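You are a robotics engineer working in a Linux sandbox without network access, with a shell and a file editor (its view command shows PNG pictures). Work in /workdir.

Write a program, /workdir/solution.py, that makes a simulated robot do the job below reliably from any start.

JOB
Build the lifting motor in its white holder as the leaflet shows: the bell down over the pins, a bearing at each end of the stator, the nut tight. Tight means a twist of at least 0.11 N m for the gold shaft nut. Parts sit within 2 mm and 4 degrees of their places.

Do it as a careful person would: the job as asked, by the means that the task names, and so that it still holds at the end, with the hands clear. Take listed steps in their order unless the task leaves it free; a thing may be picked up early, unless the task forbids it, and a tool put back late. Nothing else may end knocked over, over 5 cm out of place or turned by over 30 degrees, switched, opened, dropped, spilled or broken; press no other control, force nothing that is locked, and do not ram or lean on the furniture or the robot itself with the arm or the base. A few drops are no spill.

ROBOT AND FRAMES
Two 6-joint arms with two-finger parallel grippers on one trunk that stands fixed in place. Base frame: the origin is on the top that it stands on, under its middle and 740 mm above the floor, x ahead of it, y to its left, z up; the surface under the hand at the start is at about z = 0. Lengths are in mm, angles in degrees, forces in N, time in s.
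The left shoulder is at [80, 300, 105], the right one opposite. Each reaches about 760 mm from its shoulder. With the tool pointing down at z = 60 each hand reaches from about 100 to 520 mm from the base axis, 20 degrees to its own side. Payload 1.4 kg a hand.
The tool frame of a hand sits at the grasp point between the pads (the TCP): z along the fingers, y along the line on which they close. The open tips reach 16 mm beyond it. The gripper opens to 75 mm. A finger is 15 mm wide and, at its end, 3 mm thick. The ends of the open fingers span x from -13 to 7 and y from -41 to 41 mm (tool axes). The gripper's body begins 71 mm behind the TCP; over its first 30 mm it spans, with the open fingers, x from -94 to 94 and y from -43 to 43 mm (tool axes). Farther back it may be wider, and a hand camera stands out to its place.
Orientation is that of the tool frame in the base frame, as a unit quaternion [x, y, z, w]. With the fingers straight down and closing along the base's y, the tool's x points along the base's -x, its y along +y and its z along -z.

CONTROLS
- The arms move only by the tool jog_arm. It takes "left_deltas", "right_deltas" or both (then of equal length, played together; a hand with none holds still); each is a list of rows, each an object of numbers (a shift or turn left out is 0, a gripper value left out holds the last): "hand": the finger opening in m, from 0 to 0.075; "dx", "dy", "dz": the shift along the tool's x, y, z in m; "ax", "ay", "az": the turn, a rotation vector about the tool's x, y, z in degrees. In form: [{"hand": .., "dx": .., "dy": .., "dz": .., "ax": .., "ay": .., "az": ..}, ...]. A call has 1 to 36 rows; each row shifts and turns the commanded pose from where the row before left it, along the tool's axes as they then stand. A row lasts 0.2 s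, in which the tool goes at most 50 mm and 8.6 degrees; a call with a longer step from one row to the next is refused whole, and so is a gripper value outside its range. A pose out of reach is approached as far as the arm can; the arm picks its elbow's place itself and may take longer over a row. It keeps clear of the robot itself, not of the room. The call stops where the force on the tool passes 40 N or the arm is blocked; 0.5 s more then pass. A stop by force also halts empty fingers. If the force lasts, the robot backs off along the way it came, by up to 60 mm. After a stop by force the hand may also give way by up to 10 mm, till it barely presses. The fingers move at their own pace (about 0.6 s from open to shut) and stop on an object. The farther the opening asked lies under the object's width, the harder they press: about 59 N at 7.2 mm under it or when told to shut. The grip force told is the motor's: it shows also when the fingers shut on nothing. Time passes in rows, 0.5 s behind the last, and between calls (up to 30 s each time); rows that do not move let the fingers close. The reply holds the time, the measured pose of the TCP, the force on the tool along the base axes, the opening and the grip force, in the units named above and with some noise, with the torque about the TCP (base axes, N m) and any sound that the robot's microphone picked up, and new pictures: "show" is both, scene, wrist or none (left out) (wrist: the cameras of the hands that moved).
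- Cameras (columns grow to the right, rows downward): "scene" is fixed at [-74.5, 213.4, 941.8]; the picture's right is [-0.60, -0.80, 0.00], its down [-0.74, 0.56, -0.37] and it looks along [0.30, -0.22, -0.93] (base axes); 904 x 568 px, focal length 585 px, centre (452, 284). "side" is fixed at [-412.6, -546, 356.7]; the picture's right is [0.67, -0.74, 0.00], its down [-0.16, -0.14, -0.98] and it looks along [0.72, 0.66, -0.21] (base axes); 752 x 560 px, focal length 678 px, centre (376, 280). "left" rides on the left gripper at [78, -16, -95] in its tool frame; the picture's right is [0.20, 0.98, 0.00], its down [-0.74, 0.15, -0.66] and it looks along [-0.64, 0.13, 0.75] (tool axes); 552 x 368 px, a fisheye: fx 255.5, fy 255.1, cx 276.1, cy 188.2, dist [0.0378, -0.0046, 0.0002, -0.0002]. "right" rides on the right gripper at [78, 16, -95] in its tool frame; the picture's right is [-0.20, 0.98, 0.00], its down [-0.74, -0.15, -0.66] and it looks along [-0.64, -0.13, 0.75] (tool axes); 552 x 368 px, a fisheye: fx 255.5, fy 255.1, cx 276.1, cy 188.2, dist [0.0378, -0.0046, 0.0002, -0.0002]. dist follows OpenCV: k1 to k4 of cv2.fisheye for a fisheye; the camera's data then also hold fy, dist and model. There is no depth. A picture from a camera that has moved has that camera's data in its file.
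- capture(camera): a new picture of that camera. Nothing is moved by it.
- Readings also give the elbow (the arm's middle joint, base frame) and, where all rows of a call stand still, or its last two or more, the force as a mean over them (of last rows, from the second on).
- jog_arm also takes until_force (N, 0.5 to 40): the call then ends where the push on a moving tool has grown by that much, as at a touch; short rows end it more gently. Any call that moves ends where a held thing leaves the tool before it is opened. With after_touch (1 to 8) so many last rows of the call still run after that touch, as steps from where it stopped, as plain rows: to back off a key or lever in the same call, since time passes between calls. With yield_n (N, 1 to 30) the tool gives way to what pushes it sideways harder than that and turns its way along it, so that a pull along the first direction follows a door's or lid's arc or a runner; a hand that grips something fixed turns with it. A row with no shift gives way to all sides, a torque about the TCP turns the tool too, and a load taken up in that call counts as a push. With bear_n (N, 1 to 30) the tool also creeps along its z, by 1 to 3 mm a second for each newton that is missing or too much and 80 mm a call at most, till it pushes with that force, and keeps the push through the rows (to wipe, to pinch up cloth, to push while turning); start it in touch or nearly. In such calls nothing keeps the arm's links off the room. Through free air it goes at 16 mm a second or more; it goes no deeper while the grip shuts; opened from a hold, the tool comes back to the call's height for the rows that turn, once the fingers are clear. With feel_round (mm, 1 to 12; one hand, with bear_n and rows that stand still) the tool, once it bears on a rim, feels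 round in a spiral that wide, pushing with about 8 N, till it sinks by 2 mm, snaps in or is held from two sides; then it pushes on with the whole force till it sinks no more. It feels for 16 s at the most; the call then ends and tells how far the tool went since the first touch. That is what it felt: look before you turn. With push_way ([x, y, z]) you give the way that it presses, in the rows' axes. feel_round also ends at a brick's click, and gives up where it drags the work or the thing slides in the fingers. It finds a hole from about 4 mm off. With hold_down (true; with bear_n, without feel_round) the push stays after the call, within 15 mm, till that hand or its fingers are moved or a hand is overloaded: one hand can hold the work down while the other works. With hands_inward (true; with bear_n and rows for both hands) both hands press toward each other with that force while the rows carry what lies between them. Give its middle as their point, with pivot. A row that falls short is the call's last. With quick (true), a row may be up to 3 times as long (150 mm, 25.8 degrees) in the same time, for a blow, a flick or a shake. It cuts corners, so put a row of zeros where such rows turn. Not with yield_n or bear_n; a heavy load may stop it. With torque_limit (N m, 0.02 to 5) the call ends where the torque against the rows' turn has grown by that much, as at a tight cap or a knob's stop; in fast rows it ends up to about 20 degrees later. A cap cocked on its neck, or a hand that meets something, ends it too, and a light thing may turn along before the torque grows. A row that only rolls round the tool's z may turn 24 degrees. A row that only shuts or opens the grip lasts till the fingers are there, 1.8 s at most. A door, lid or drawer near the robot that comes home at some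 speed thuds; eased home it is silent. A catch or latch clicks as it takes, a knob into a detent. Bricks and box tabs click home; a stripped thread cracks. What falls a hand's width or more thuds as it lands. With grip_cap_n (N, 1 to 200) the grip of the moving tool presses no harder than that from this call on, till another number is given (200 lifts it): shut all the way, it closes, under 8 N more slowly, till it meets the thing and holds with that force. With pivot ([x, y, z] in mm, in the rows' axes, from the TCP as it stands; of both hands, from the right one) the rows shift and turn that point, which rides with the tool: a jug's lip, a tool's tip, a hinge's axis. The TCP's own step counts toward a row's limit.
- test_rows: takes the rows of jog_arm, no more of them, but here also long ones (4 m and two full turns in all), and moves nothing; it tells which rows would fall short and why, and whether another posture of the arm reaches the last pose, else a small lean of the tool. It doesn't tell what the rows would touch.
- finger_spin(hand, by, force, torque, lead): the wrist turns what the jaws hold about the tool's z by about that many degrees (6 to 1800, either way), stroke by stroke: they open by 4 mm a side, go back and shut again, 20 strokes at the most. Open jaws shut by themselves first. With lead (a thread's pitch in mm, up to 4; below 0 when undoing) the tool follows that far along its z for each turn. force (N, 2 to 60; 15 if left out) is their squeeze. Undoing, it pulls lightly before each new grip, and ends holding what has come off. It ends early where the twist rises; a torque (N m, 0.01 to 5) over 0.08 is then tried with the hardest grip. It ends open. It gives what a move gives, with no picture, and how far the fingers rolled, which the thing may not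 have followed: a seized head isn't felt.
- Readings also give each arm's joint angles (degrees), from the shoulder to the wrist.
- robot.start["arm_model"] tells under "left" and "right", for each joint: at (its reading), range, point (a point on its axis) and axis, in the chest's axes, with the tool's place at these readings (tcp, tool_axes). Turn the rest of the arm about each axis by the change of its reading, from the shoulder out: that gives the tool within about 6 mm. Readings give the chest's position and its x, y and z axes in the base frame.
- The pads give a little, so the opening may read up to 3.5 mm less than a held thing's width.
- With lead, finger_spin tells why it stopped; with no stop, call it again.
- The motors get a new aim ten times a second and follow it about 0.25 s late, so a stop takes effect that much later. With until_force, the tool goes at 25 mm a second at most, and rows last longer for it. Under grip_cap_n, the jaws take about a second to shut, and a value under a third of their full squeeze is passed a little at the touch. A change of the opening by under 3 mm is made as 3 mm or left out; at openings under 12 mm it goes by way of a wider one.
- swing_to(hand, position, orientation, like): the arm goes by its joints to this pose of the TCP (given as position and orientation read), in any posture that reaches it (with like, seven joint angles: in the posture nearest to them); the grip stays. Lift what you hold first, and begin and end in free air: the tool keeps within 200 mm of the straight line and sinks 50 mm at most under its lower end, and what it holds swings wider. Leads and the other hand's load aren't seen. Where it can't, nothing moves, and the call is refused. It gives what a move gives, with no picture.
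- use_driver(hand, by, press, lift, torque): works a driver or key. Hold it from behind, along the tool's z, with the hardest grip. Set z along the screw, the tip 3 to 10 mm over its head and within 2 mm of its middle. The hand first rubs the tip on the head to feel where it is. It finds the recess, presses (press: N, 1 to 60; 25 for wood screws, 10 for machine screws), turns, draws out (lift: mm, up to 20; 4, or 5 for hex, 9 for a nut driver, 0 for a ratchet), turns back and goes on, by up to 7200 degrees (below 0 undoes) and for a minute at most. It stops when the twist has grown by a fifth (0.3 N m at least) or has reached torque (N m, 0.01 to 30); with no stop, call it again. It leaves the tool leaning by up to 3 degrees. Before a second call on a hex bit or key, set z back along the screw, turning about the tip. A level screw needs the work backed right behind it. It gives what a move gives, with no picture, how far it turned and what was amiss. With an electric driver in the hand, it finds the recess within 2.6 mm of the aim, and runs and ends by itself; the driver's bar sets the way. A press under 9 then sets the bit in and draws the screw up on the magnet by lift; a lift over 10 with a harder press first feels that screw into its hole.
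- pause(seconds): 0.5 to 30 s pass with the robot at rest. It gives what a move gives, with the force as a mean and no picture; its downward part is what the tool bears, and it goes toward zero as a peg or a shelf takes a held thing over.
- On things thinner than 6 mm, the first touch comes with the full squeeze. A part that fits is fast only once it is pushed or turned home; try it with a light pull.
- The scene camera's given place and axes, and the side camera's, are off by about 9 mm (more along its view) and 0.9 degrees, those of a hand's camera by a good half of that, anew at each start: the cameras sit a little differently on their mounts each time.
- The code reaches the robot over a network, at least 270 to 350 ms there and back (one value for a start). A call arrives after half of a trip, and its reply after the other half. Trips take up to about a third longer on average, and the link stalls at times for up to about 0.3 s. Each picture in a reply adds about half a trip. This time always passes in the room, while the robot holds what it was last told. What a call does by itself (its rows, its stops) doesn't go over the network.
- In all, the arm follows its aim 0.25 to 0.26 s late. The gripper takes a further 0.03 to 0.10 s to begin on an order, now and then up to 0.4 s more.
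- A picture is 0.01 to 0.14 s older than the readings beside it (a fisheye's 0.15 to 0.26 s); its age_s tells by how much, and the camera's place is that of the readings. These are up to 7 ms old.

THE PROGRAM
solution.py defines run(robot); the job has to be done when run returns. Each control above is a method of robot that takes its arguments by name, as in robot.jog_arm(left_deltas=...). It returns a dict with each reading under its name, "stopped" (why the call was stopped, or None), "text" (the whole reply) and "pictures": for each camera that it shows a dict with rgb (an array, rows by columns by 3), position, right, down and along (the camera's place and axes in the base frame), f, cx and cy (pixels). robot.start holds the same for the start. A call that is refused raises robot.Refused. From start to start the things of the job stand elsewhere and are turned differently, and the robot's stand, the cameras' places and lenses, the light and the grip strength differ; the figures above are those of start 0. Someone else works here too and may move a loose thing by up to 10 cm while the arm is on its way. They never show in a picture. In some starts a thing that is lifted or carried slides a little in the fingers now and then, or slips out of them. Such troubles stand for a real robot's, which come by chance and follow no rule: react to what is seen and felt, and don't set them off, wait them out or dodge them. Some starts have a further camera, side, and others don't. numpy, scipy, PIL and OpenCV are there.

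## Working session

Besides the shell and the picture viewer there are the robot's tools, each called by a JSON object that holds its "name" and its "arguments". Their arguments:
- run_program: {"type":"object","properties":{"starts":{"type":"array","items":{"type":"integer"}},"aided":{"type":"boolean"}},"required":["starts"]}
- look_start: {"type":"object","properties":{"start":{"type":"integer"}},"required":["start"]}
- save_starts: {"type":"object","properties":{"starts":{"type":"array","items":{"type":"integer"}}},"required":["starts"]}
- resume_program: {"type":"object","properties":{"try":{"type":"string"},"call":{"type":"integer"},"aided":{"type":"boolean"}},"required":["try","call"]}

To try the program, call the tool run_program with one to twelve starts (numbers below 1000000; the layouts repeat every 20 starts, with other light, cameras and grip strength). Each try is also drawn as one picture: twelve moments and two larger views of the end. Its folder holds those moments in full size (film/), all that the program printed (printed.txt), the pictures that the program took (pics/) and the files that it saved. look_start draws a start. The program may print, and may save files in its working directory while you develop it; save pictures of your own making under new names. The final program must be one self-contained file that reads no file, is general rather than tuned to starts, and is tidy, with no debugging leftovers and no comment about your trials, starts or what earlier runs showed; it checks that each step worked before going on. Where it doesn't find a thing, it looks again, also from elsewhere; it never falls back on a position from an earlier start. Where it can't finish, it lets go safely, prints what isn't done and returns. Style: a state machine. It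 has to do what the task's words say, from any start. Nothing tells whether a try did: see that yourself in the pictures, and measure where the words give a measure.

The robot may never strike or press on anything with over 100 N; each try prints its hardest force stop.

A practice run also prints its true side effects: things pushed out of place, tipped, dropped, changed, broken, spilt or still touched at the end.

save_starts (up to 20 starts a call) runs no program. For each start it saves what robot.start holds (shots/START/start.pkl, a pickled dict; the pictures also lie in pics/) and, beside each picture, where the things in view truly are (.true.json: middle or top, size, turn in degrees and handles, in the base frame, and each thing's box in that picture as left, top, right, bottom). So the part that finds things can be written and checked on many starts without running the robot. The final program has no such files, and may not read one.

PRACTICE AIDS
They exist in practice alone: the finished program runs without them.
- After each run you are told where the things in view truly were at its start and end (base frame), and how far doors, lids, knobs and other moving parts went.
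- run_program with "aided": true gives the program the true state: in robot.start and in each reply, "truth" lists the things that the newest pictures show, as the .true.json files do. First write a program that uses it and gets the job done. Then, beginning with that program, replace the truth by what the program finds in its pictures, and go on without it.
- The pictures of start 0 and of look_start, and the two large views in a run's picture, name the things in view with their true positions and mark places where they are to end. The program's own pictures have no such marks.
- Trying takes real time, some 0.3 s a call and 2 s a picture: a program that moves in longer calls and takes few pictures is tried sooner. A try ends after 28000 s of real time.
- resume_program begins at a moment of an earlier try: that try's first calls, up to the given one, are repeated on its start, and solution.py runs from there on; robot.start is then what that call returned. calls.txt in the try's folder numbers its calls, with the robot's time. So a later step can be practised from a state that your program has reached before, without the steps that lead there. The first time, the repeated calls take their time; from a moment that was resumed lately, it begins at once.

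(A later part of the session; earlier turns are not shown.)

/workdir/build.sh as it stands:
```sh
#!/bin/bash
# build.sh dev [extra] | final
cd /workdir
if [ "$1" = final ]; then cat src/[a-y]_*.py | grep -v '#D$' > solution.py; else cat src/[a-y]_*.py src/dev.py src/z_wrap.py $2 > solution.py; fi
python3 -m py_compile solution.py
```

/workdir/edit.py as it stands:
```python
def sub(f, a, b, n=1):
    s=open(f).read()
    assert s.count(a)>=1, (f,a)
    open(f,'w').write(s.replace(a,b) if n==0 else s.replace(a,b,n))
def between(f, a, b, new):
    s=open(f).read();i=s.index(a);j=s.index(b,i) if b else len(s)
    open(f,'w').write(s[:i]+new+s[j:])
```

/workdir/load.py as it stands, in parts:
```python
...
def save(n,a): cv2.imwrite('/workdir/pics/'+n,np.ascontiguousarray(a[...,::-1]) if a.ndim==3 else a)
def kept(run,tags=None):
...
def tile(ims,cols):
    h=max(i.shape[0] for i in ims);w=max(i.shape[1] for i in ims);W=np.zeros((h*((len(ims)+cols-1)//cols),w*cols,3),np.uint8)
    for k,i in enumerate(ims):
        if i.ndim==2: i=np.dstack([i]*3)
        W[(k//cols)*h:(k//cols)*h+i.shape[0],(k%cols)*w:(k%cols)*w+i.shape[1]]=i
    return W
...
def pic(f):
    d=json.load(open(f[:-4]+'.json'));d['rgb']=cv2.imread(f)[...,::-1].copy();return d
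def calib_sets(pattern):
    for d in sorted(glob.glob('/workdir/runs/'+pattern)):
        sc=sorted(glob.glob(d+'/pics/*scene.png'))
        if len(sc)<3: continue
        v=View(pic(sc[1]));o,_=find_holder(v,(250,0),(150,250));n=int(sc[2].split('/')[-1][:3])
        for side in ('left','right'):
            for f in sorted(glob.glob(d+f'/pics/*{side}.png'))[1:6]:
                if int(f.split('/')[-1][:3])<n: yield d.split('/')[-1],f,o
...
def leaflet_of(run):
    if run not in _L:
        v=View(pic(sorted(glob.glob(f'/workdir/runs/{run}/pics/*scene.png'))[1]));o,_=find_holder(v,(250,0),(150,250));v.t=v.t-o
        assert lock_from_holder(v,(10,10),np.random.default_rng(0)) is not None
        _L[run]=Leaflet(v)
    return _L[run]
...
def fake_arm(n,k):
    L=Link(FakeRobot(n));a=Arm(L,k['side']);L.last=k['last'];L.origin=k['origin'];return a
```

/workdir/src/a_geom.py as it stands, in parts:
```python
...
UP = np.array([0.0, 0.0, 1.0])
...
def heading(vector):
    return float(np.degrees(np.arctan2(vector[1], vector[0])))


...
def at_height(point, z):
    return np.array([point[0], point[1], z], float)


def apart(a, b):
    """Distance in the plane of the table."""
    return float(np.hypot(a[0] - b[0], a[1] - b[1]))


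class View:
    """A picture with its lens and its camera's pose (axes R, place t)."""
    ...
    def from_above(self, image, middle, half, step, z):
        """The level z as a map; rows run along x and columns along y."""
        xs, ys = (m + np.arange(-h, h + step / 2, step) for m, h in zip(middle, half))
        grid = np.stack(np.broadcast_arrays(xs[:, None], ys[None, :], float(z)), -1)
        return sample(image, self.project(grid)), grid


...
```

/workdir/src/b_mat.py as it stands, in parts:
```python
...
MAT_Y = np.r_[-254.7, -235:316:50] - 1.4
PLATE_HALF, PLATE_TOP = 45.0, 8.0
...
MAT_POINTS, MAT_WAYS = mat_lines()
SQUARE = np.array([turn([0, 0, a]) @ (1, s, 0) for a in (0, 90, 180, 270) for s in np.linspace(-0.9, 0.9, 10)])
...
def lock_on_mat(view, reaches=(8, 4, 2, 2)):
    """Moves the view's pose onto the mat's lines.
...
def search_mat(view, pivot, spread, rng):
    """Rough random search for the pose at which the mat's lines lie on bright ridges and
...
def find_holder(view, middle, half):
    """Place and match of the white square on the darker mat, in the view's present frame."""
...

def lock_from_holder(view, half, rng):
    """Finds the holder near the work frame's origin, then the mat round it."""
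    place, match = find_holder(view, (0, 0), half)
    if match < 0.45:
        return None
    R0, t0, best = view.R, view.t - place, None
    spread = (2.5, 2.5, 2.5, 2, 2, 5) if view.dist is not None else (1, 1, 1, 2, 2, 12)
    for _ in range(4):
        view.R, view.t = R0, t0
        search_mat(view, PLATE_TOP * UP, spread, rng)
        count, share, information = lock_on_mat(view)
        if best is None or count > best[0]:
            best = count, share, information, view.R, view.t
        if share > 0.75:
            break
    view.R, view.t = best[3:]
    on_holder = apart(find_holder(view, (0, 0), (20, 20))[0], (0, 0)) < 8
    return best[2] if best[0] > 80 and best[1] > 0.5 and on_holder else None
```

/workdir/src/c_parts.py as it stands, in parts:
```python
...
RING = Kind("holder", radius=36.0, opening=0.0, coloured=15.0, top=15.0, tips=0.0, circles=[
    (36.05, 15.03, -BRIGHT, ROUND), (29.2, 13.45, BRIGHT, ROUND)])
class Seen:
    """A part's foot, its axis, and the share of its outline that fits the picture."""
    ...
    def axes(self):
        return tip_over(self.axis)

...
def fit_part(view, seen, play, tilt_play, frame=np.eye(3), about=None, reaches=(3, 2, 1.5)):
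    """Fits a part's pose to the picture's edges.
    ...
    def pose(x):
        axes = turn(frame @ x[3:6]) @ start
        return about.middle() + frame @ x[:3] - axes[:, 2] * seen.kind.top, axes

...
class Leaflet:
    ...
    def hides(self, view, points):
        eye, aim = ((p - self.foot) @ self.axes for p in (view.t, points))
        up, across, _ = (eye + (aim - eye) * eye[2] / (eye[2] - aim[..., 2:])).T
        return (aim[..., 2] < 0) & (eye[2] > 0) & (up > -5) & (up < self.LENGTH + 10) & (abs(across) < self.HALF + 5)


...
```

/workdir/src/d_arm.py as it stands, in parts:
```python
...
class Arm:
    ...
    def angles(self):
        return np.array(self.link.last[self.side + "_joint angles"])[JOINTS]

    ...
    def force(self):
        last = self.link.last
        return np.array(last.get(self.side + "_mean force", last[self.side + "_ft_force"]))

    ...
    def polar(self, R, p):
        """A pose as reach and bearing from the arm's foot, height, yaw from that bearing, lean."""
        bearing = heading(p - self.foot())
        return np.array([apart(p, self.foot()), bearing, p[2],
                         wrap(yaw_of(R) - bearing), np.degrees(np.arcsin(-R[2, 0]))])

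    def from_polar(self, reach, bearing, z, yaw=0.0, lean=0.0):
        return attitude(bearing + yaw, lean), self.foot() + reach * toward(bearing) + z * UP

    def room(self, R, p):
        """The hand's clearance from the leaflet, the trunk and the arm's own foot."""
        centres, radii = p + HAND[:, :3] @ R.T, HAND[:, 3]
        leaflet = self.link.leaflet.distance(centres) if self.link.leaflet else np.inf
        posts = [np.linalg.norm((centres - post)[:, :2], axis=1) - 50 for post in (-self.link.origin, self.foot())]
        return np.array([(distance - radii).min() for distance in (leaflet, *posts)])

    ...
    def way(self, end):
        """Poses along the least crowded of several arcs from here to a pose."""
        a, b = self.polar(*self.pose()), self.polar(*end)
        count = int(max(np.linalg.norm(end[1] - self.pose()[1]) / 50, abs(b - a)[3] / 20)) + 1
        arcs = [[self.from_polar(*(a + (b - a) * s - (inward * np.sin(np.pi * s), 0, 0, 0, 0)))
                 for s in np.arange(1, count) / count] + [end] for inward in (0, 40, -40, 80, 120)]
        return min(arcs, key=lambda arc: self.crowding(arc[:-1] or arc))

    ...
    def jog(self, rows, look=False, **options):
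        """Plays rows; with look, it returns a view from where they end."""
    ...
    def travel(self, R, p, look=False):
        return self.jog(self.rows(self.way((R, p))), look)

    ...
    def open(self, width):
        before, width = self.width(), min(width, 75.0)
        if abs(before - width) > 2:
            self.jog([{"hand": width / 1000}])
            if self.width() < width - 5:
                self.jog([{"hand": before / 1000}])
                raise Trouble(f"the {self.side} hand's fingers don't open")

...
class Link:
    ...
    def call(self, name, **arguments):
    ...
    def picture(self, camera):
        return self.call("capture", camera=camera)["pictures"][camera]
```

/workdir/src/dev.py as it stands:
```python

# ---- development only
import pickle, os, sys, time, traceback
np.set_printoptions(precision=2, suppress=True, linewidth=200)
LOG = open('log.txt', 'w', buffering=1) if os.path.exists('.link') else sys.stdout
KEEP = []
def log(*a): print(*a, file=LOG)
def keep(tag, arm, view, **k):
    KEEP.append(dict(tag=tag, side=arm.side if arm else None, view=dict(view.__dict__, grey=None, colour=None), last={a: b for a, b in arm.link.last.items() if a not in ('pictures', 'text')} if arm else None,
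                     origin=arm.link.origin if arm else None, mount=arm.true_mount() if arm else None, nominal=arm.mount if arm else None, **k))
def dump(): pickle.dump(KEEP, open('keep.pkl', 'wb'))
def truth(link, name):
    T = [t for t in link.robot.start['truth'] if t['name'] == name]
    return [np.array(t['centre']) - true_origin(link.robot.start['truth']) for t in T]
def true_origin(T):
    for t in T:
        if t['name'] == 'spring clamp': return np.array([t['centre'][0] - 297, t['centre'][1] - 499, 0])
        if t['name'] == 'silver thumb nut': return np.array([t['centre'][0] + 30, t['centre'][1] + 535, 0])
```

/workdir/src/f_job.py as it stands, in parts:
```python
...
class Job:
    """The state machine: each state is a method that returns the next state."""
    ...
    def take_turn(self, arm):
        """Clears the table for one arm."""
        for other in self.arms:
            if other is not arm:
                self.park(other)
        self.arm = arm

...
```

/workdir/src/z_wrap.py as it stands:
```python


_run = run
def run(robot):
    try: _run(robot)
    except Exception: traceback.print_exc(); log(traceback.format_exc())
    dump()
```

View /workdir/pics/m.png

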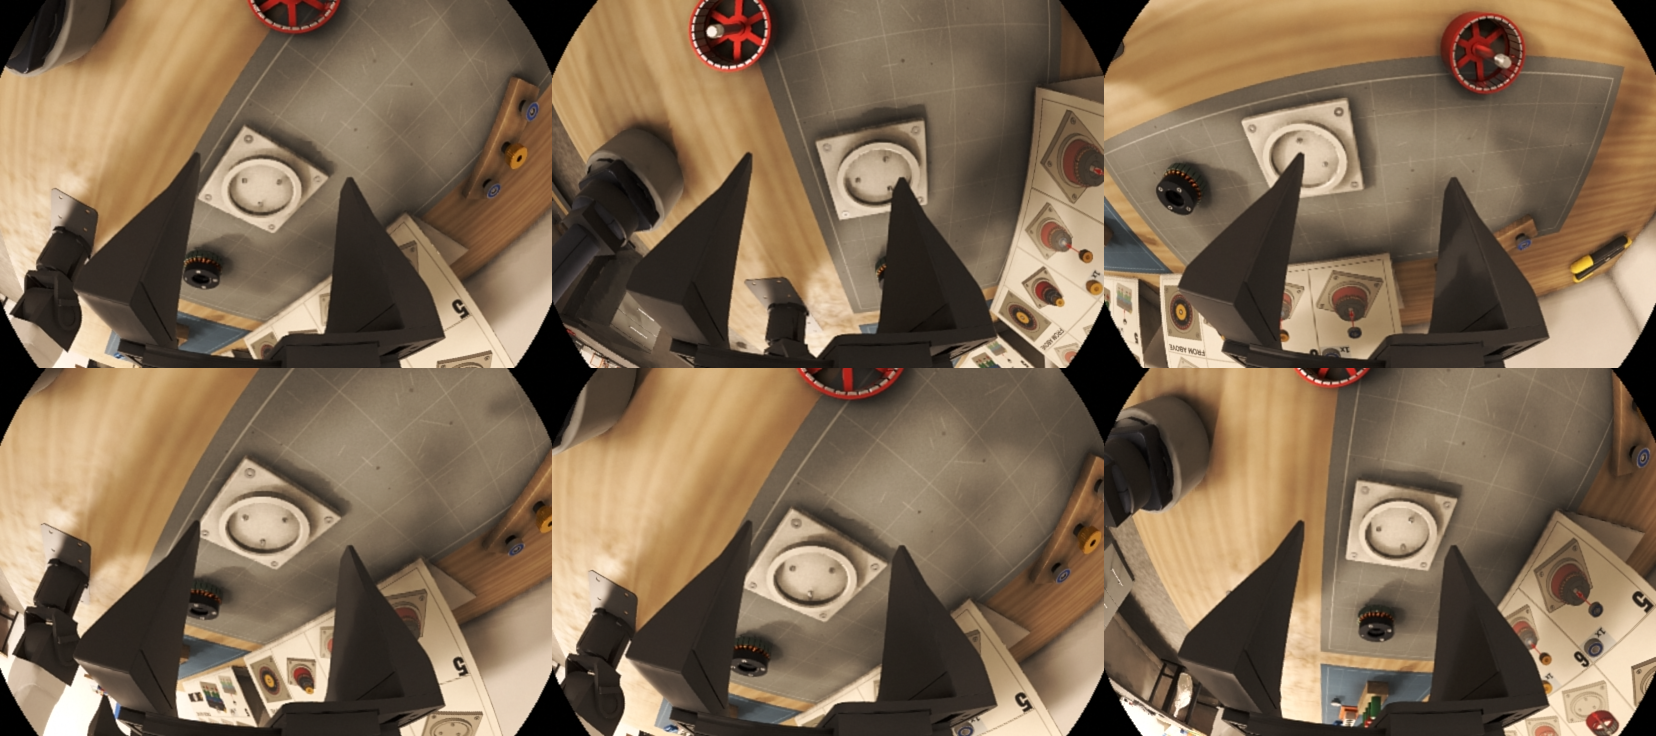

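```bash
cd /workdir && cat spots.py | head -30; sed -n 40,60p load.py; ls shots | tr '\n' ' '; OMP_NUM_THREADS=1 python3 - <<'E'
from load import *
r='/workdir/runs/024_start32/pics/'
K=kept('024_start32',['hover'])
o=K[0]['origin'];print(o)
rng=np.random.default_rng(0)
for f in sorted(glob.glob(r+'*_left.png'))[1:18]:
    v=View(pic(f));v.t=v.t-o
    pl,m=find_holder(v,(0,0),(70,70))
    inf=lock_from_holder(v,(70,70),rng)
    R,t=v.R,v.t;c,s,_=lock_on_mat(v,(2,));v.R,v.t=R,t
    ring=fit_part(v,Seen(RING,np.zeros(3)),(2,2,.1),.1)
    print(f[-12:],pl,round(m,2),inf is not None,c,round(s,2),ring.foot,round(ring.quality,2))
E
```

```text
from load import *
ims=[]
rng=np.random.default_rng(0)
class A:
    def __init__(s,y,o): s.f=np.array([80,y,0.])-o
    def foot(s): return s.f
for d in sorted(glob.glob('runs/018*'))+sorted(glob.glob('runs/019*'))+sorted(glob.glob('runs/017*'))[:4]:
    sc=sorted(glob.glob(d+'/pics/*scene.png'))
    v=View(pic(sc[-1] if '019' in d else sc[2]));o,_=find_holder(v,(250,0),(150,250));v.t=v.t-o
    if lock_from_holder(v,(10,10),rng) is None: print('no',d);continue
    J=Job.__new__(Job);J.scene=v;J.arms=[A(300,o),A(-300,o)]
    top,grid=v.from_above(v.rgb,(40,20),(130,280),2,0)
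    top=cv2.resize(top,None,fx=1.6,fy=1.6)[::-1,::-1].copy()
    for i,s in enumerate(J.free_spots()):
        c=(int((300-s[1])*.8),int((170-s[0])*.8));cv2.circle(top,c,32,(0,255,0) if i==0 else (255,255,0),1);cv2.putText(top,str(i),c,0,.5,(255,0,0),1)
    ims.append(top)
save('m.png',tile(ims,3))
    for d in sorted(glob.glob('/workdir/runs/'+pattern)):
        sc=sorted(glob.glob(d+'/pics/*scene.png'))
        if len(sc)<3: continue
        v=View(pic(sc[1]));o,_=find_holder(v,(250,0),(150,250));n=int(sc[2].split('/')[-1][:3])
        for side in ('left','right'):
            for f in sorted(glob.glob(d+f'/pics/*{side}.png'))[1:6]:
                if int(f.split('/')[-1][:3])<n: yield d.split('/')[-1],f,o
_L={}
def leaflet_of(run):
    if run not in _L:
        v=View(pic(sorted(glob.glob(f'/workdir/runs/{run}/pics/*scene.png'))[1]));o,_=find_holder(v,(250,0),(150,250));v.t=v.t-o
        assert lock_from_holder(v,(10,10),np.random.default_rng(0)) is not None
        _L[run]=Leaflet(v)
    return _L[run]
View.hidden=np.False_
class FakeRobot:
    def __init__(s,n): s.start=pickle.load(open(f'/workdir/shots/{n}/start.pkl','rb'))
def fake_arm(n,k):
    L=Link(FakeRobot(n));a=Arm(L,k['side']);L.last=k['last'];L.origin=k['origin'];return a
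0 1 10 11 12 13 14 15 16 17 18 19 2 3 4 5 6 7 8 9 [206. -52.   0.]
006_left.png [34. 70.  0.] 0.64 False 208 0.95 [-0.41  0.12  0.  ] 0.11
009_left.png [32. 70.  0.] 0.56 False 162 0.98 [-0.33 -0.21 -0.  ] 0.2
012_left.png [32. 70.  0.] 0.5 False 276 0.91 [-0.12 -2.19 -0.  ] 0.12
015_left.png [34. 68.  0.] 0.66 False 70 0.59 [-0.52 -0.62  0.01] 0.1
017_left.png [32. 70.  0.] 0.67 False 91 0.59 [-0.61  1.01  0.  ] 0.12
020_left.png [34. 68.  0.] 0.61 False 57 0.59 [-1.22 -0.58 -0.  ] 0.14
023_left.png [38. 70.  0.] 0.61 False 268 0.95 [-0.81 -0.76 -0.  ] 0.11
025_left.png [34. 70.  0.] 0.63 False 209 0.95 [ 0.44 -2.1   0.  ] 0.19
028_left.png [32. 70.  0.] 0.56 False 165 0.96 [ 0.78 -0.32 -0.  ] 0.12
031_left.png [30. 70.  0.] 0.5 False 277 0.9 [-1.91 -1.52 -0.  ] 0.15
034_left.png [34. 70.  0.] 0.66 False 165 0.93 [-0.18 -0.27  0.  ] 0.21
036_left.png [32. 70.  0.] 0.68 False 92 0.62 [-0.19 -0.82 -0.01] 0.14
039_left.png [34. 68.  0.] 0.61 False 59 0.6 [-1.59 -0.55 -0.  ] 0.11
042_left.png [38. 70.  0.] 0.62 False 262 0.91 [-0.69  0.87  0.  ] 0.15
044_left.png [ 18. -48.   0.] 0.63 True 292 0.95 [-0.23 -0.02  0.01] 0.82
047_left.png [ 10. -48.   0.] 0.59 False 67 0.74 [ 1.12  2.03 -0.  ] 0.25
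049_left.png [ 24. -40.   0.] 0.64 True 378 0.94 [-0.25  0.    0.01] 0.84
```

```bash
cd /workdir && OMP_NUM_THREADS=1 python3 - <<'E'
from load import *
r='/workdir/runs/024_start32/pics/'
o=np.array([206.,-52,0]);ims=[]
for f in ['003_scene','006_left','009_left','012_left','044_left','049_left']:
    p=pic(r+f+'.png');v=View(p);v.t=v.t-o
    top,g=v.from_above(v.rgb,(0,0),(200,200),1,8);top=top[::-1,::-1].copy();cv2.drawMarker(top,(200,200),(255,0,0));ims.append(top)
    print(f,p['position'],p['along'],p.get('age_s'))
save('m.png',tile(ims,3))
E
sed -n 1,56p runs/024_start32/calls.txt | tr '\n' ';'
```

```text
003_scene [-158.6, -179.9, 1332.4] [0.3297, 0.0739, -0.9412] 0.093
006_left [144.1, 53.3, 198.2] [0.3704, -0.545, -0.7522] 0.187
009_left [213.7, 59.4, 198.2] [-0.1769, -0.6237, -0.7613] 0.198
012_left [111.0, -4.5, 200.9] [0.6554, -0.0793, -0.7511] 0.188
044_left [147.6, 52.4, 201.0] [0.3848, -0.5428, -0.7465] 0.19
049_left [126.3, -21.0, 205.6] [0.656, -0.1495, -0.7398] 0.174
1 2.4 s jog_arm;2 4.5 s jog_arm;3 4.8 s capture;4 8.5 s jog_arm;5 8.8 s test_rows;6 12.9 s jog_arm;7 14.6 s test_rows;8 17.6 s jog_arm;9 18.5 s test_rows;10 22.8 s jog_arm;11 23.7 s test_rows;12 26.7 s jog_arm;13 28.5 s test_rows;14 30.4 s jog_arm;15 32.2 s test_rows;16 34.3 s jog_arm;17 36.1 s test_rows;18 39.2 s jog_arm;19 40.1 s test_rows;20 42.1 s jog_arm;21 44.1 s test_rows;22 47.1 s jog_arm;23 48.0 s test_rows;24 52.3 s jog_arm;25 53.2 s test_rows;26 56.2 s jog_arm;27 58.0 s test_rows;28 59.9 s jog_arm;29 61.7 s test_rows;30 63.7 s jog_arm;31 65.5 s test_rows;32 68.5 s jog_arm;33 69.5 s test_rows;34 71.6 s jog_arm;35 72.5 s test_rows;36 75.5 s jog_arm;37 76.4 s test_rows;38 80.7 s jog_arm;39 81.6 s test_rows;40 84.6 s jog_arm;41 85.2 s test_rows;42 87.1 s jog_arm;43 88.8 s jog_arm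;44 93.9 s jog_arm;45 94.3 s test_rows;46 98.8 s jog_arm;47 99.7 s test_rows;48 102.7 s jog_arm;49 103.6 s test_rows;50 107.9 s jog_arm;51 108.8 s test_rows;52 111.8 s jog_arm;53 112.4 s test_rows;54 114.2 s jog_arm;55 116.0 s jog_arm;56 120.1 s jog_arm;
```

View /workdir/pics/m.png

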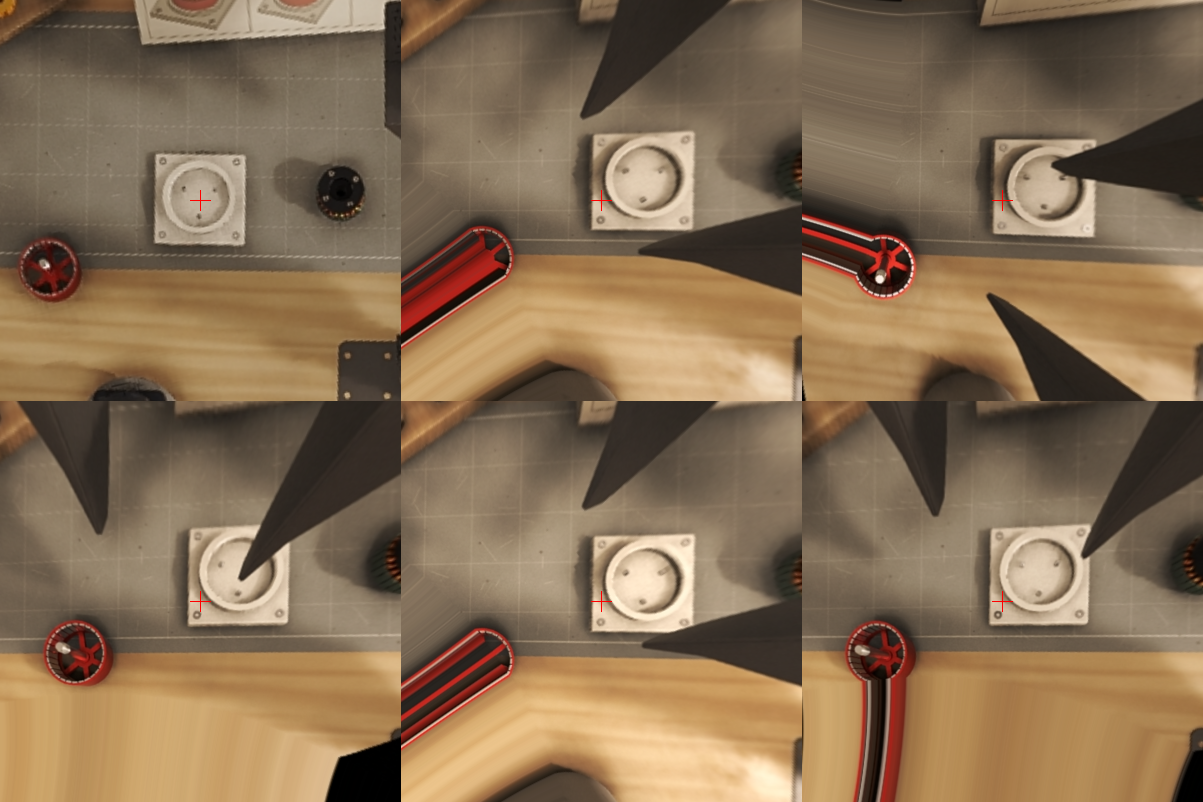

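```bash
cd /workdir && OMP_NUM_THREADS=1 python3 - <<'E'
from load import *
r='/workdir/runs/024_start32/pics/'
o=np.array([206.,-52,0]);ims=[]
for f in ['006_left','044_left']:
    p=pic(r+f+'.png');v=View(p);v.t=v.t-o
    white = v.rgb.min(2).astype(np.float32)
    top, grid = v.from_above(white, (0,0), (130,130), 2, PLATE_TOP)
    side = np.abs(np.arange(-60, 61, 2))
    square = (np.maximum(side[:, None], side[None, :]) < PLATE_HALF).astype(np.float32)
    match = cv2.matchTemplate(top, cv2.GaussianBlur(square, (0, 0), 1), cv2.TM_CCOEFF_NORMED)
    print(find_holder(v,(0,0),(70,70)), match[35+10,35-21])
    ims+=[cv2.resize(top.astype(np.uint8),(393,393))[::-1,::-1],cv2.resize(np.clip(128+match*127,0,255).astype(np.uint8),(393,393))[::-1,::-1]]
save('m.png',tile(ims,4))
E
```

```text
(array([34., 70.,  0.]), 0.6428731679916382) 0.5411116
(array([ 18., -48.,   0.]), 0.630575954914093) 0.56795055
```

View /workdir/pics/m.png

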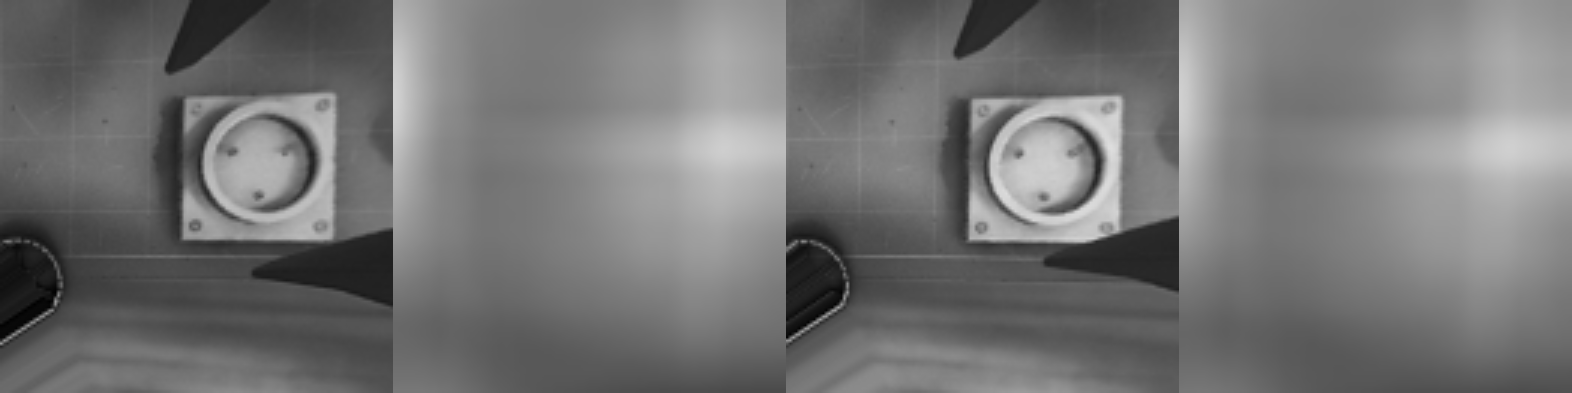

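```bash
cd /workdir && cat > fh.py <<'E'
from load import *
def maps(view, middle, half):
    white = view.rgb.min(2).astype(np.float32)
    top, grid = view.from_above(white, middle, (half[0] + 60, half[1] + 60), 2, PLATE_TOP)
    side = np.abs(np.arange(-60, 61, 2))
    square = (np.maximum(side[:, None], side[None, :]) < PLATE_HALF).astype(np.float32)
    ncc = cv2.matchTemplate(top, cv2.GaussianBlur(square, (0, 0), 1), cv2.TM_CCOEFF_NORMED)
    L=np.log(cv2.GaussianBlur(top,(0,0),1)+30)
    n,m=ncc.shape
    def at(p): i,j=30+int(round(p[0]/2)),30+int(round(p[1]/2)); return L[i:i+n,j:j+m]
    out=[ncc]
    for a,b in ((39,51),(41,49),(38,54)):
        e=np.array([np.clip(at(s*a)-at(s*b),-.2,.35) for s in SQUARE])/.35
        out.append(e.mean(0))
        if a==39: sides=e.reshape(4,10,n,m).mean(1); 
    out.append(np.sort(sides,0)[:3].mean(0))
    out.append((out[0]+out[-1])/2)
    return out,grid[30:-30,30:-30]
rows=[]
def add(tag,v,mid,half):
    M,g=maps(v,mid,half);t=g.reshape(-1,3)[sum(M).argmax()];near=np.linalg.norm(g-t,axis=-1)<22
    rows.append((tag,[m[near].max() for m in M],[m[~near&(np.abs(g-t).max(-1)>35)].max() for m in M]))
for run,f,o in calib_sets('0[12][4-9]_*'):
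    v=View(pic(f));v.t=v.t-o;add(run+f[-14:],v,(0,0),(70,70))
def rep():
    T=np.array([r[1] for r in rows]);F=np.array([r[2] for r in rows]);print(len(rows))
    print('true pct',np.percentile(T,[0,2,10,50],axis=0));print('false',np.percentile(F,[50,90,98,100],axis=0));print('margin',np.percentile(T-F,[0,2,10,50],axis=0),((T-F)<0).sum(0))
    for i in np.argsort((T-F)[:,-1])[:5]: print(rows[i][0],T[i],F[i])
rep();rows=[]
for d in sorted(glob.glob('runs/0[12][4-9]_*')):
    sc=sorted(glob.glob(d+'/pics/*scene.png'))
    if len(sc)>1: add(d,View(pic(sc[1])),(250,0),(150,250))
rep()
E
OMP_NUM_THREADS=1 python3 fh.py
```

```text
410
true pct [[0.41 0.68 0.48 0.69 0.59 0.49]
 [0.51 0.71 0.58 0.79 0.66 0.59]
 [0.56 0.82 0.67 0.87 0.78 0.68]
 [0.66 0.93 0.89 0.94 0.92 0.78]]
false [[0.4  0.46 0.41 0.48 0.38 0.38]
 [0.46 0.52 0.48 0.55 0.47 0.43]
 [0.5  0.55 0.51 0.59 0.5  0.47]
 [0.67 0.62 0.54 0.68 0.56 0.51]]
margin [[-0.16  0.22  0.15  0.21  0.21  0.09]
 [ 0.08  0.28  0.23  0.28  0.3   0.23]
 [ 0.16  0.36  0.32  0.36  0.39  0.3 ]
 [ 0.26  0.46  0.46  0.45  0.52  0.39]] [7 0 0 0 0 0]
024_start32s/009_left.png [0.44 0.68 0.55 0.71 0.6  0.49] [0.56 0.44 0.4  0.5  0.36 0.41]
024_start32s/017_left.png [0.54 0.77 0.65 0.83 0.71 0.61] [0.67 0.54 0.48 0.61 0.48 0.51]
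024_start32s/015_left.png [0.51 0.71 0.63 0.86 0.61 0.56] [0.66 0.45 0.36 0.51 0.37 0.43]
016_start5s/027_left.png [0.41 0.88 0.92 0.84 0.86 0.63] [0.49 0.52 0.49 0.57 0.5  0.49]
024_start32s/012_left.png [0.47 0.75 0.62 0.84 0.68 0.55] [0.5  0.46 0.37 0.51 0.33 0.41]
41
true pct [[0.74 0.92 0.94 0.91 0.9  0.83]
 [0.76 0.93 0.94 0.91 0.9  0.83]
 [0.77 0.96 0.95 0.94 0.95 0.86]
 [0.82 0.98 0.99 0.98 0.98 0.88]]
false [[0.58 0.45 0.42 0.48 0.4  0.42]
 [0.65 0.52 0.47 0.53 0.45 0.45]
 [0.69 0.56 0.54 0.58 0.5  0.47]
 [0.69 0.56 0.55 0.61 0.51 0.51]]
margin [[0.12 0.42 0.45 0.37 0.46 0.36]
 [0.12 0.43 0.46 0.39 0.48 0.4 ]
 [0.13 0.47 0.52 0.42 0.53 0.43]
 [0.22 0.51 0.56 0.49 0.56 0.47]] [0 0 0 0 0 0]
runs/019_start0 [0.77 0.98 0.98 0.98 0.98 0.87] [0.65 0.54 0.47 0.61 0.39 0.51]
runs/024_start31 [0.79 0.92 0.97 0.91 0.9  0.84] [0.62 0.44 0.38 0.49 0.34 0.43]
runs/016_start3 [0.79 0.97 0.99 0.98 0.97 0.87] [0.58 0.53 0.47 0.53 0.51 0.44]
runs/017_start9 [0.82 0.98 0.99 0.98 0.97 0.88] [0.69 0.47 0.45 0.47 0.41 0.46]
runs/024_start25 [0.79 0.99 0.97 0.97 0.98 0.87] [0.55 0.49 0.43 0.52 0.45 0.45]
```

```bash
cd /workdir && cat > fh2.py <<'E'
from load import *
old=find_holder
def new(view, middle, half):
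    white = view.rgb.min(2).astype(np.float32)
    top, grid = view.from_above(white, middle, (half[0] + 60, half[1] + 60), 2, PLATE_TOP)
    top = np.log(cv2.GaussianBlur(top, (0, 0), 1) + 30)
    def shifted(point):
        return np.roll(top, -np.round(point[:2] / 2).astype(int), (0, 1))
    steps = [np.clip((shifted(39 * side) - shifted(51 * side)) / 0.35, -0.6, 1) for side in SQUARE]
    match = cv2.GaussianBlur(np.mean(steps, 0), (0, 0), 1.5)[30:-30, 30:-30]
    return at_height(grid[30:-30, 30:-30].reshape(-1, 3)[match.argmax()], 0), float(match.max())
import load
fn={'old':old,'new':new}[sys.argv[1]];load.find_holder=fn
rng=np.random.default_rng(0);res=[];t0=time.time()
for run,f,o in list(calib_sets('0[12][4678]_*'))[::2]:
    v=View(pic(f));v.t=v.t-o;v.hidden=leaflet_of(run).hides(v,MAT_POINTS);m=fn(v,(0,0),(70,70))[1]
    inf=lock_from_holder(v,(70,70),rng);ring=fit_part(v,Seen(RING,np.zeros(3)),(2,2,.1),.1)
    ok=inf is not None and ring.quality>.5 and apart(ring.foot,(0,0))<1
    res.append((ok,m,apart(fn(v,(0,0),(20,20))[0],(0,0))))
    if not ok: print(run,f[-14:],inf is not None,round(ring.quality,2),res[-1])
res=np.array(res);print(sys.argv[1],len(res),res[:,0].mean(),np.percentile(res[res[:,0]>0,1:],[0,50,100],axis=0),time.time()-t0)
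E
(OMP_NUM_THREADS=1 python3 fh2.py old > o1.txt 2>&1 &) ; OMP_NUM_THREADS=1 python3 fh2.py new > o2.txt 2>&1; sleep 20; cat o1.txt o2.txt
```

```text
017_start11 s/021_left.png False 0.14 (False, 0.5448745489120483, 6.324555320336759)
017_start12 s/021_left.png False 0.25 (False, 0.46716898679733276, 6.0)
024_start32 s/006_left.png False 0.14 (False, 0.6428731679916382, 20.396078054371138)
024_start32 s/012_left.png False 0.12 (False, 0.5037838816642761, 11.661903789690601)
024_start32 s/017_left.png False 0.16 (False, 0.6666936278343201, 4.0)
old 180 0.9722222222222222 [[0.51 0.  ]
 [0.66 2.  ]
 [0.82 2.83]] 101.26851844787598
024_start32 s/006_left.png False 0.46 (False, 0.7084431052207947, 14.142135623730951)
024_start32 s/017_left.png False 0.39 (False, 0.6749009490013123, 10.198039027185569)
new 180 0.9888888888888889 [[0.55 0.  ]
 [0.81 2.  ]
 [0.91 2.83]] 102.25733041763306
```

```bash
cd /workdir && python3 - <<'E'
from edit import *
between('src/b_mat.py','def find_holder(','def lock_from_holder(','''def find_holder(view, middle, half):
    """Place and match of the white square on the darker mat, in the view's present frame."""
    white = view.rgb.min(2).astype(np.float32)
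    top, grid = view.from_above(white, middle, (half[0] + 60, half[1] + 60), 2, PLATE_TOP)
    top = np.log(cv2.GaussianBlur(top, (0, 0), 1) + 30)

    def shifted(offset):
        return np.roll(top, -np.round(offset[:2] / 2).astype(int), (0, 1))

    steps = [shifted((PLATE_HALF - 6) * side) - shifted((PLATE_HALF + 6) * side) for side in SQUARE]
    match = cv2.GaussianBlur(np.clip(np.divide(steps, 0.35), -0.6, 1).mean(0), (0, 0), 1.5)[30:-30, 30:-30]
    return at_height(grid[30:-30, 30:-30].reshape(-1, 3)[match.argmax()], 0), float(match.max())


''')
E
cat > fh3.py <<'E'
from load import *
import load
src=open('src/b_mat.py').read();src=src[src.index('def lock_from_holder'):]
for sp in ('(2.5, 2.5, 2.5, 2, 2, 5)','(2.5, 2.5, 2.5, 3, 3, 8)','(3, 3, 3, 4, 4, 8)'):
    exec(src.replace('(2.5, 2.5, 2.5, 2, 2, 5)',sp),load.__dict__)
    rng=np.random.default_rng(1);res=[]
    fs=[(f,np.array([206.,-52,0])) for f in sorted(glob.glob('runs/024_start32/pics/*_left.png'))[1:18]]*2+[(f,o) for run,f,o in list(calib_sets('0[12][4678]_*'))[1::6]]
    for f,o in fs:
        v=View(pic(f));v.t=v.t-o
        inf=load.lock_from_holder(v,(70,70),rng);ring=fit_part(v,Seen(RING,np.zeros(3)),(2,2,.1),.1)
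        res.append(inf is not None and ring.quality>.5 and apart(ring.foot,(0,0))<1)
    print(sp,np.mean(res[:34]),np.mean(res[34:]),len(res))
E
OMP_NUM_THREADS=1 python3 fh3.py
```

```text
(2.5, 2.5, 2.5, 2, 2, 5) 0.47058823529411764 1.0 94
(2.5, 2.5, 2.5, 3, 3, 8) 0.5882352941176471 1.0 94
(3, 3, 3, 4, 4, 8) 0.7352941176470589 0.9833333333333333 94
```

```bash
cd /workdir && cat > wy.py <<'E'
from load import *
K=kept('024_start21',['check'])
k=K[0];a=fake_arm(1,k);print(k['side'],k['origin'])
a.link.leaflet=leaflet_of('024_start21');L=a.link.leaflet;print(L.foot+k['origin'],heading(L.axes[:,0]))
a.rest_error=(np.eye(3),k['view'].tool[1]-a.pose()[1])
for b in (0,15,30,45,60):
    p=a.from_polar(190,a.outward*b,150);print(b,p[1],a.room(*p),MAT_Y[0]-110)
end=a.from_polar(190,-45,150)
for q in a.way(end): print(a.polar(*q),a.room(*q))
A,B=a.polar(*a.pose()),a.polar(*end);print(A,B)
for inward in (0,40,80,120):
    print(inward,np.array([a.room(*a.from_polar(*(A+(B-A)*s-(inward*np.sin(np.pi*s),0,0,0,0)))) for s in np.linspace(0,1,11)]).T.round())
print(a.limits)
E
OMP_NUM_THREADS=1 python3 wy.py
```

```text
right [190. -56.   0.]
[ 263. -206.    0.] -2.0
0 [  60.  -243.9  150. ] [ 19.66 257.29  20.  ] -366.09999999999997
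15 [  53.53 -293.08  150.  ] [ 24.7  279.74  20.  ] -366.09999999999997
30 [  34.54 -338.9   150.  ] [ 43.12 298.36  20.  ] -366.09999999999997
45 [   4.35 -378.25  150.  ] [ 82.74 312.5   20.  ] -366.09999999999997
60 [ -35.   -408.44  150.  ] [121.02 321.7   20.  ] -366.09999999999997
[238.17  48.85  93.07   4.07  -2.42] [ 38.05 140.73  72.98]
[200.96  35.44 101.2    3.49  -2.07] [ 27.34 183.61  35.07]
[172.36  22.04 109.34   2.91  -1.73] [ 28.28 219.49   5.77]
[155.02   8.63 117.47   2.32  -1.38] [ 33.96 235.86 -12.28]
[149.85  -4.78 125.6    1.74  -1.04] [ 39.96 247.9  -18.15]
[155.94 -18.19 133.73   1.16  -0.69] [ 45.94 263.45 -12.75]
[170.64 -31.59 141.87   0.58  -0.35] [ 55.39 285.54   1.28]
[190. -45. 150.  -0.  -0.] [ 82.74 312.5   20.  ]
[280.04  62.26  84.94   4.65  -2.76] [190. -45. 150.  -0.  -0.]
0 [[ 63.  30.   0. -20. -32. -33. -26. -11.  12.  42.  83.]
 [ 90. 140. 187. 218. 244. 266. 284. 297. 306. 311. 313.]
 [116. 106.  96.  87.  77.  68.  58.  49.  39.  30.  20.]]
40 [[ 63.  36.  15.   3.  -1.   0.   6.  16.  30.  50.  83.]
 [ 90. 135. 176. 212. 232. 249. 263. 276. 288. 301. 313.]
 [116.  94.  73.  54.  39.  28.  20.  16.  16.  17.  20.]]
80 [[ 63.  42.  30.  27.  29.  34.  39.  43.  49.  58.  83.]
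 [ 90. 131. 167. 199. 225. 236. 245. 257. 271. 291. 313.]
 [116.  81.  49.  22.   1. -12. -18. -16.  -8.   5.  20.]]
120 [[ 63.  49.  45.  50.  60.  68.  71.  71.  68.  67.  83.]
 [ 90. 128. 160. 188. 210. 227. 231. 239. 255. 281. 313.]
 [116.  69.  26. -10. -37. -52. -56. -48. -31.  -8.  20.]]
[[-148.  173.]
 [ -88.  118.]
 [   2.  175.]
 [ -88.   88.]
 [   2.  178.]
 [-118.  118.]]
```

```bash
cd /workdir && python3 - <<'E'
from edit import *
sub('src/b_mat.py','''    spread = (2.5, 2.5, 2.5, 2, 2, 5) if view.dist is not None else (1, 1, 1, 2, 2, 12)
    for _ in range(4):
        view.R, view.t = R0, t0
        search_mat(view, PLATE_TOP * UP, spread, rng)
''','''    spread = np.array((2.5, 2.5, 2.5, 2.5, 2.5, 6) if view.dist is not None else (1, 1, 1, 2, 2, 12))
    for widening in (1, 1.3, 1.6) * 2:
        view.R, view.t = R0, t0
        search_mat(view, PLATE_TOP * UP, widening * spread, rng)
''')
E
cat > exp_park.py <<'E'

def calibrate(self):
    _cal(self)
    arm = self.arms[1]; self.take_turn(arm)
    def grey(): return self.link.picture('scene')['rgb'].mean(2).astype(np.float32)[175:240, 590:700].copy()
    def note(tag):
        log(tag, arm.polar(*arm.pose()), arm.room(*arm.pose()), arm.force(), np.round(cv2.phaseCorrelate(g0, grey())[0], 2), arm.angles())
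    arm.travel(*arm.from_polar(280, 62, 86, 4, 0)); g0 = grey()
    end = arm.from_polar(190, -45, 150)
    way = arm.way(end)
    log(self.link.call('test_rows', right_deltas=arm.rows(way, whole=True))['text'])
    for q in way:
        r = arm.jog(arm.rows([q])); log('want', arm.polar(*q), r['text'][:150].replace('\n', ' | ')); note('got')
    arm.travel(*arm.from_polar(280, 62, 86, 4, 0)); note('back')
    r = arm.travel(*end); note('fast'); log(r['text'][:300])
    return None
_cal = Job.calibrate
Job.calibrate = calibrate
E
./build.sh dev exp_park.py
```

```text
(no output)
```

{"name": "run_program", "arguments": {"starts": [21]}}

```text
start 21: the program ran to its end; ended at 79 s after 48 calls; force stops 0; side effects: none; picture: runs/025_start21/film.png
truly, at the start (base frame, mm): red motor bell middle [93.0, 73.0, 24.0], turned -113.0 degrees; ball bearing middle [190.0, 231.0, 24.0], turned -98.0 degrees; wound stator middle [208.0, -164.0, 16.0], turned 92.0 degrees; ball bearing middle [177.0, 132.0, 24.0], turned -98.0 degrees; gold shaft nut middle [184.0, 182.0, 28.0], turned 82.0 degrees; green cell middle [234.0, -461.0, 41.0], turned 90.0 degrees; green cell middle [234.0, -507.0, 41.0], turned 90.0 degrees; green cell middle [234.0, -553.0, 41.0], turned 90.0 degrees; wooden cell rack middle [234.0, -530.0, 15.0], turned -90.0 degrees; green cell middle [234.0, -599.0, 41.0], turned 90.0 degrees; silver thumb nut middle [154.0, -595.0, 8.0], turned 90.0 degrees; spring clamp middle [481.0, 439.0, 13.0], turned 125.0 degrees; bearing peg board middle [184.0, 182.0, 13.0], turned -98.0 degrees; leaflet middle [354.0, -211.0, 133.0], turned -92.0 degrees; white pack shell middle [199.0, -730.0, 49.0], turned -90.0 degrees;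 leaflet middle [488.0, -730.0, 133.0], turned -90.0 degrees
truly, at the end (base frame, mm): red motor bell middle [93.0, 73.0, 24.0], turned -113.0 degrees; ball bearing middle [190.0, 231.0, 24.0], turned -98.0 degrees; wound stator middle [208.0, -164.0, 16.0], turned 92.0 degrees; ball bearing middle [177.0, 132.0, 24.0], turned -98.0 degrees; gold shaft nut middle [184.0, 182.0, 28.0], turned 82.0 degrees; green cell middle [234.0, -461.0, 41.0], turned 90.0 degrees; green cell middle [234.0, -507.0, 41.0], turned 90.0 degrees; green cell middle [234.0, -553.0, 41.0], turned 90.0 degrees; wooden cell rack middle [234.0, -530.0, 15.0], turned -90.0 degrees; green cell middle [234.0, -599.0, 41.0], turned 90.0 degrees; silver thumb nut middle [154.0, -595.0, 8.0], turned 90.0 degrees; bearing peg board middle [184.0, 182.0, 13.0], turned -98.0 degrees; leaflet middle [362.0, -217.0, 133.0], turned -93.0 degrees; spring clamp middle [481.0, 439.0, 13.0], turned 125.0 degrees; white pack shell middle [199.0, -730.0, 49.0], turned -90.0 degrees; leaflet middle [488.0, -730.0, 133.0], turned -90.0 degrees
Not done: the bell over the pins; the lower bearing; the stator; the upper bearing; the nut, tight
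```

```bash
cd /workdir && grep -v lock runs/025_start21/log.txt | cut -c1-330
```

```text
   0.0 survey 0
   4.4 calibrate 3
left [True, True, True, True, True] [-0.27  0.22  0.74 -0.07  2.06  2.41  1.26  0.13 -2.57  0.29  0.04 -0.55  3.29 -0.88 -4.33]
right [True, True, True, True, True] [ 0.1  -0.11  0.19 -2.52 -0.78 -2.31 -4.6   3.09 -1.6  -0.75  0.65 -0.35  2.17  6.23  2.37]
every row is in reach
got [253.63  48.51  94.83   3.8   -0.09] [ 32.   147.42  84.05] [-1.6 -2.3 -2. ] [-0.01 -0.04] [ 47.9   6.2 104.5  71.9  90.8  -2.1]
got [230.23  35.99 101.91   2.28   0.1 ] [ 11.23 193.7   60.19] [3.2 3.2 0.9] [ 3.77 -0.87] [ 34.7   1.2 108.2  73.2  90.1  -1.2]
got [205.85  20.88 109.07   2.47  -0.44] [  1.97 228.57  36.8 ] [-0.4  1.1  0.2] [ 8.54 -1.54] [ 20.1  -3.5 111.3  75.2  90.6  -1.1]
got [192.35   7.71 116.98   2.11  -0.22] [  3.55 248.38  22.83] [ 0.9  0.7 -1.1] [ 8.55 -1.55] [  7.1  -6.4 112.2  77.1  90.9  -0.5]
got [186.72  -4.81 126.23   1.32   0.01] [ 10.46 264.47  16.72] [-0.3  0.6 -1.2] [ 8.56 -1.54] [ -5.2  -7.8 111.1  79.3  91.    0.5]
got [182.47 -18.6  135.98   0.94  -0.15] [ 26.66 280.93  12.78] [ 1.3 -0.2  0.1] [ 8.56 -1.55] [-19.1  -8.3 109.4  81.7  90.6   0.9]
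got [184.12 -30.81 142.75   0.19   0.09] [ 45.42 294.94  13.97] [ 0.2 -0.9  0.4] [ 8.57 -1.54] [-31.1  -8.1 107.6  83.   90.7   1.8]
got [192.97 -45.09 148.24   0.06   0.02] [ 80.61 315.46  22.92] [ 2.3 -3.   1.9] [ 8.55 -1.54] [-44.9  -5.9 104.5  84.1  90.9   2.4]
back [278.66  61.72  88.72   3.38   0.1 ] [ 63.35  93.01 108.74] [-1.3 -3.8 -1. ] [ 8.57 -1.53] [60.8 11.3 99.9 71.1 90.3 -1.9]
fast [191.71 -43.76 146.84  -0.5    0.48] [ 76.86 312.21  20.83] [-1.   2.6 -2.4] [ 8.56 -1.53] [-43.8  -6.7 105.5  83.4  90.8   2.7]
left_position: [245.7, 345.0, 156.9]
left_orientation: [-0.105, 0.994, -0.016, 0.007]
left_ft_force: [0.3, 0.4, -0.8]
left_ft_torque: [0.04, -0.02, 0.0]
left_gripper_width: 75.0
left_grip_force: 0.1
left_joint angles: [-14.7, -8.1, 0.0, 104.8, 82.8, 88.0, -2.6]
left_elbow: [43.0, 296.1, 
```

```bash
cd /workdir && ls runs/025_start21/pics | grep png | tr '\n' ' '; cat shots/1/pics/*scene.true.json 2>/dev/null | python3 -c "
import json,sys
d=json.load(sys.stdin)
for t in (d if isinstance(d,list) else d.get('things',d)):
    if 'leaflet' in str(t): print(t)
"; OMP_NUM_THREADS=1 python3 - <<'E'
from load import *
fs=sorted(glob.glob('/workdir/runs/025_start21/pics/*_scene.png'))[4:6]
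ims=[cv2.resize(pic(f)['rgb'][230:560,430:800],None,fx=1.8,fy=1.8,interpolation=cv2.INTER_CUBIC) for f in fs]
ims=[(255*(a/255.)**.6).astype(np.uint8) for a in ims]
save('m.png',tile(ims,2))
E
```

```text
000_left.png 000_right.png 000_scene.png 000_side.png 003_scene.png 005_left.png 008_left.png 010_left.png 013_left.png 015_left.png 021_right.png 024_right.png 026_right.png 029_right.png 031_right.png 034_scene.png 037_scene.png 039_scene.png 041_scene.png 043_scene.png 045_scene.png 047_scene.png 049_scene.png 051_scene.png 053_scene.png 055_scene.png {'name': 'leaflet', 'centre': [354.0, -211.0, 133.0], 'size': [420.0, 193.0, 265.0], 'yaw': -92.0, 'tilt': 0, 'foot_top_z': [0.0, 265.0], 'box': [244, 8, 436, 300]}
{'name': 'leaflet', 'centre': [488.0, -730.0, 133.0], 'size': [420.0, 193.0, 265.0], 'yaw': -90.0, 'tilt': 0, 'foot_top_z': [0.0, 265.0], 'box': [314, 0, 390, 22]}
```

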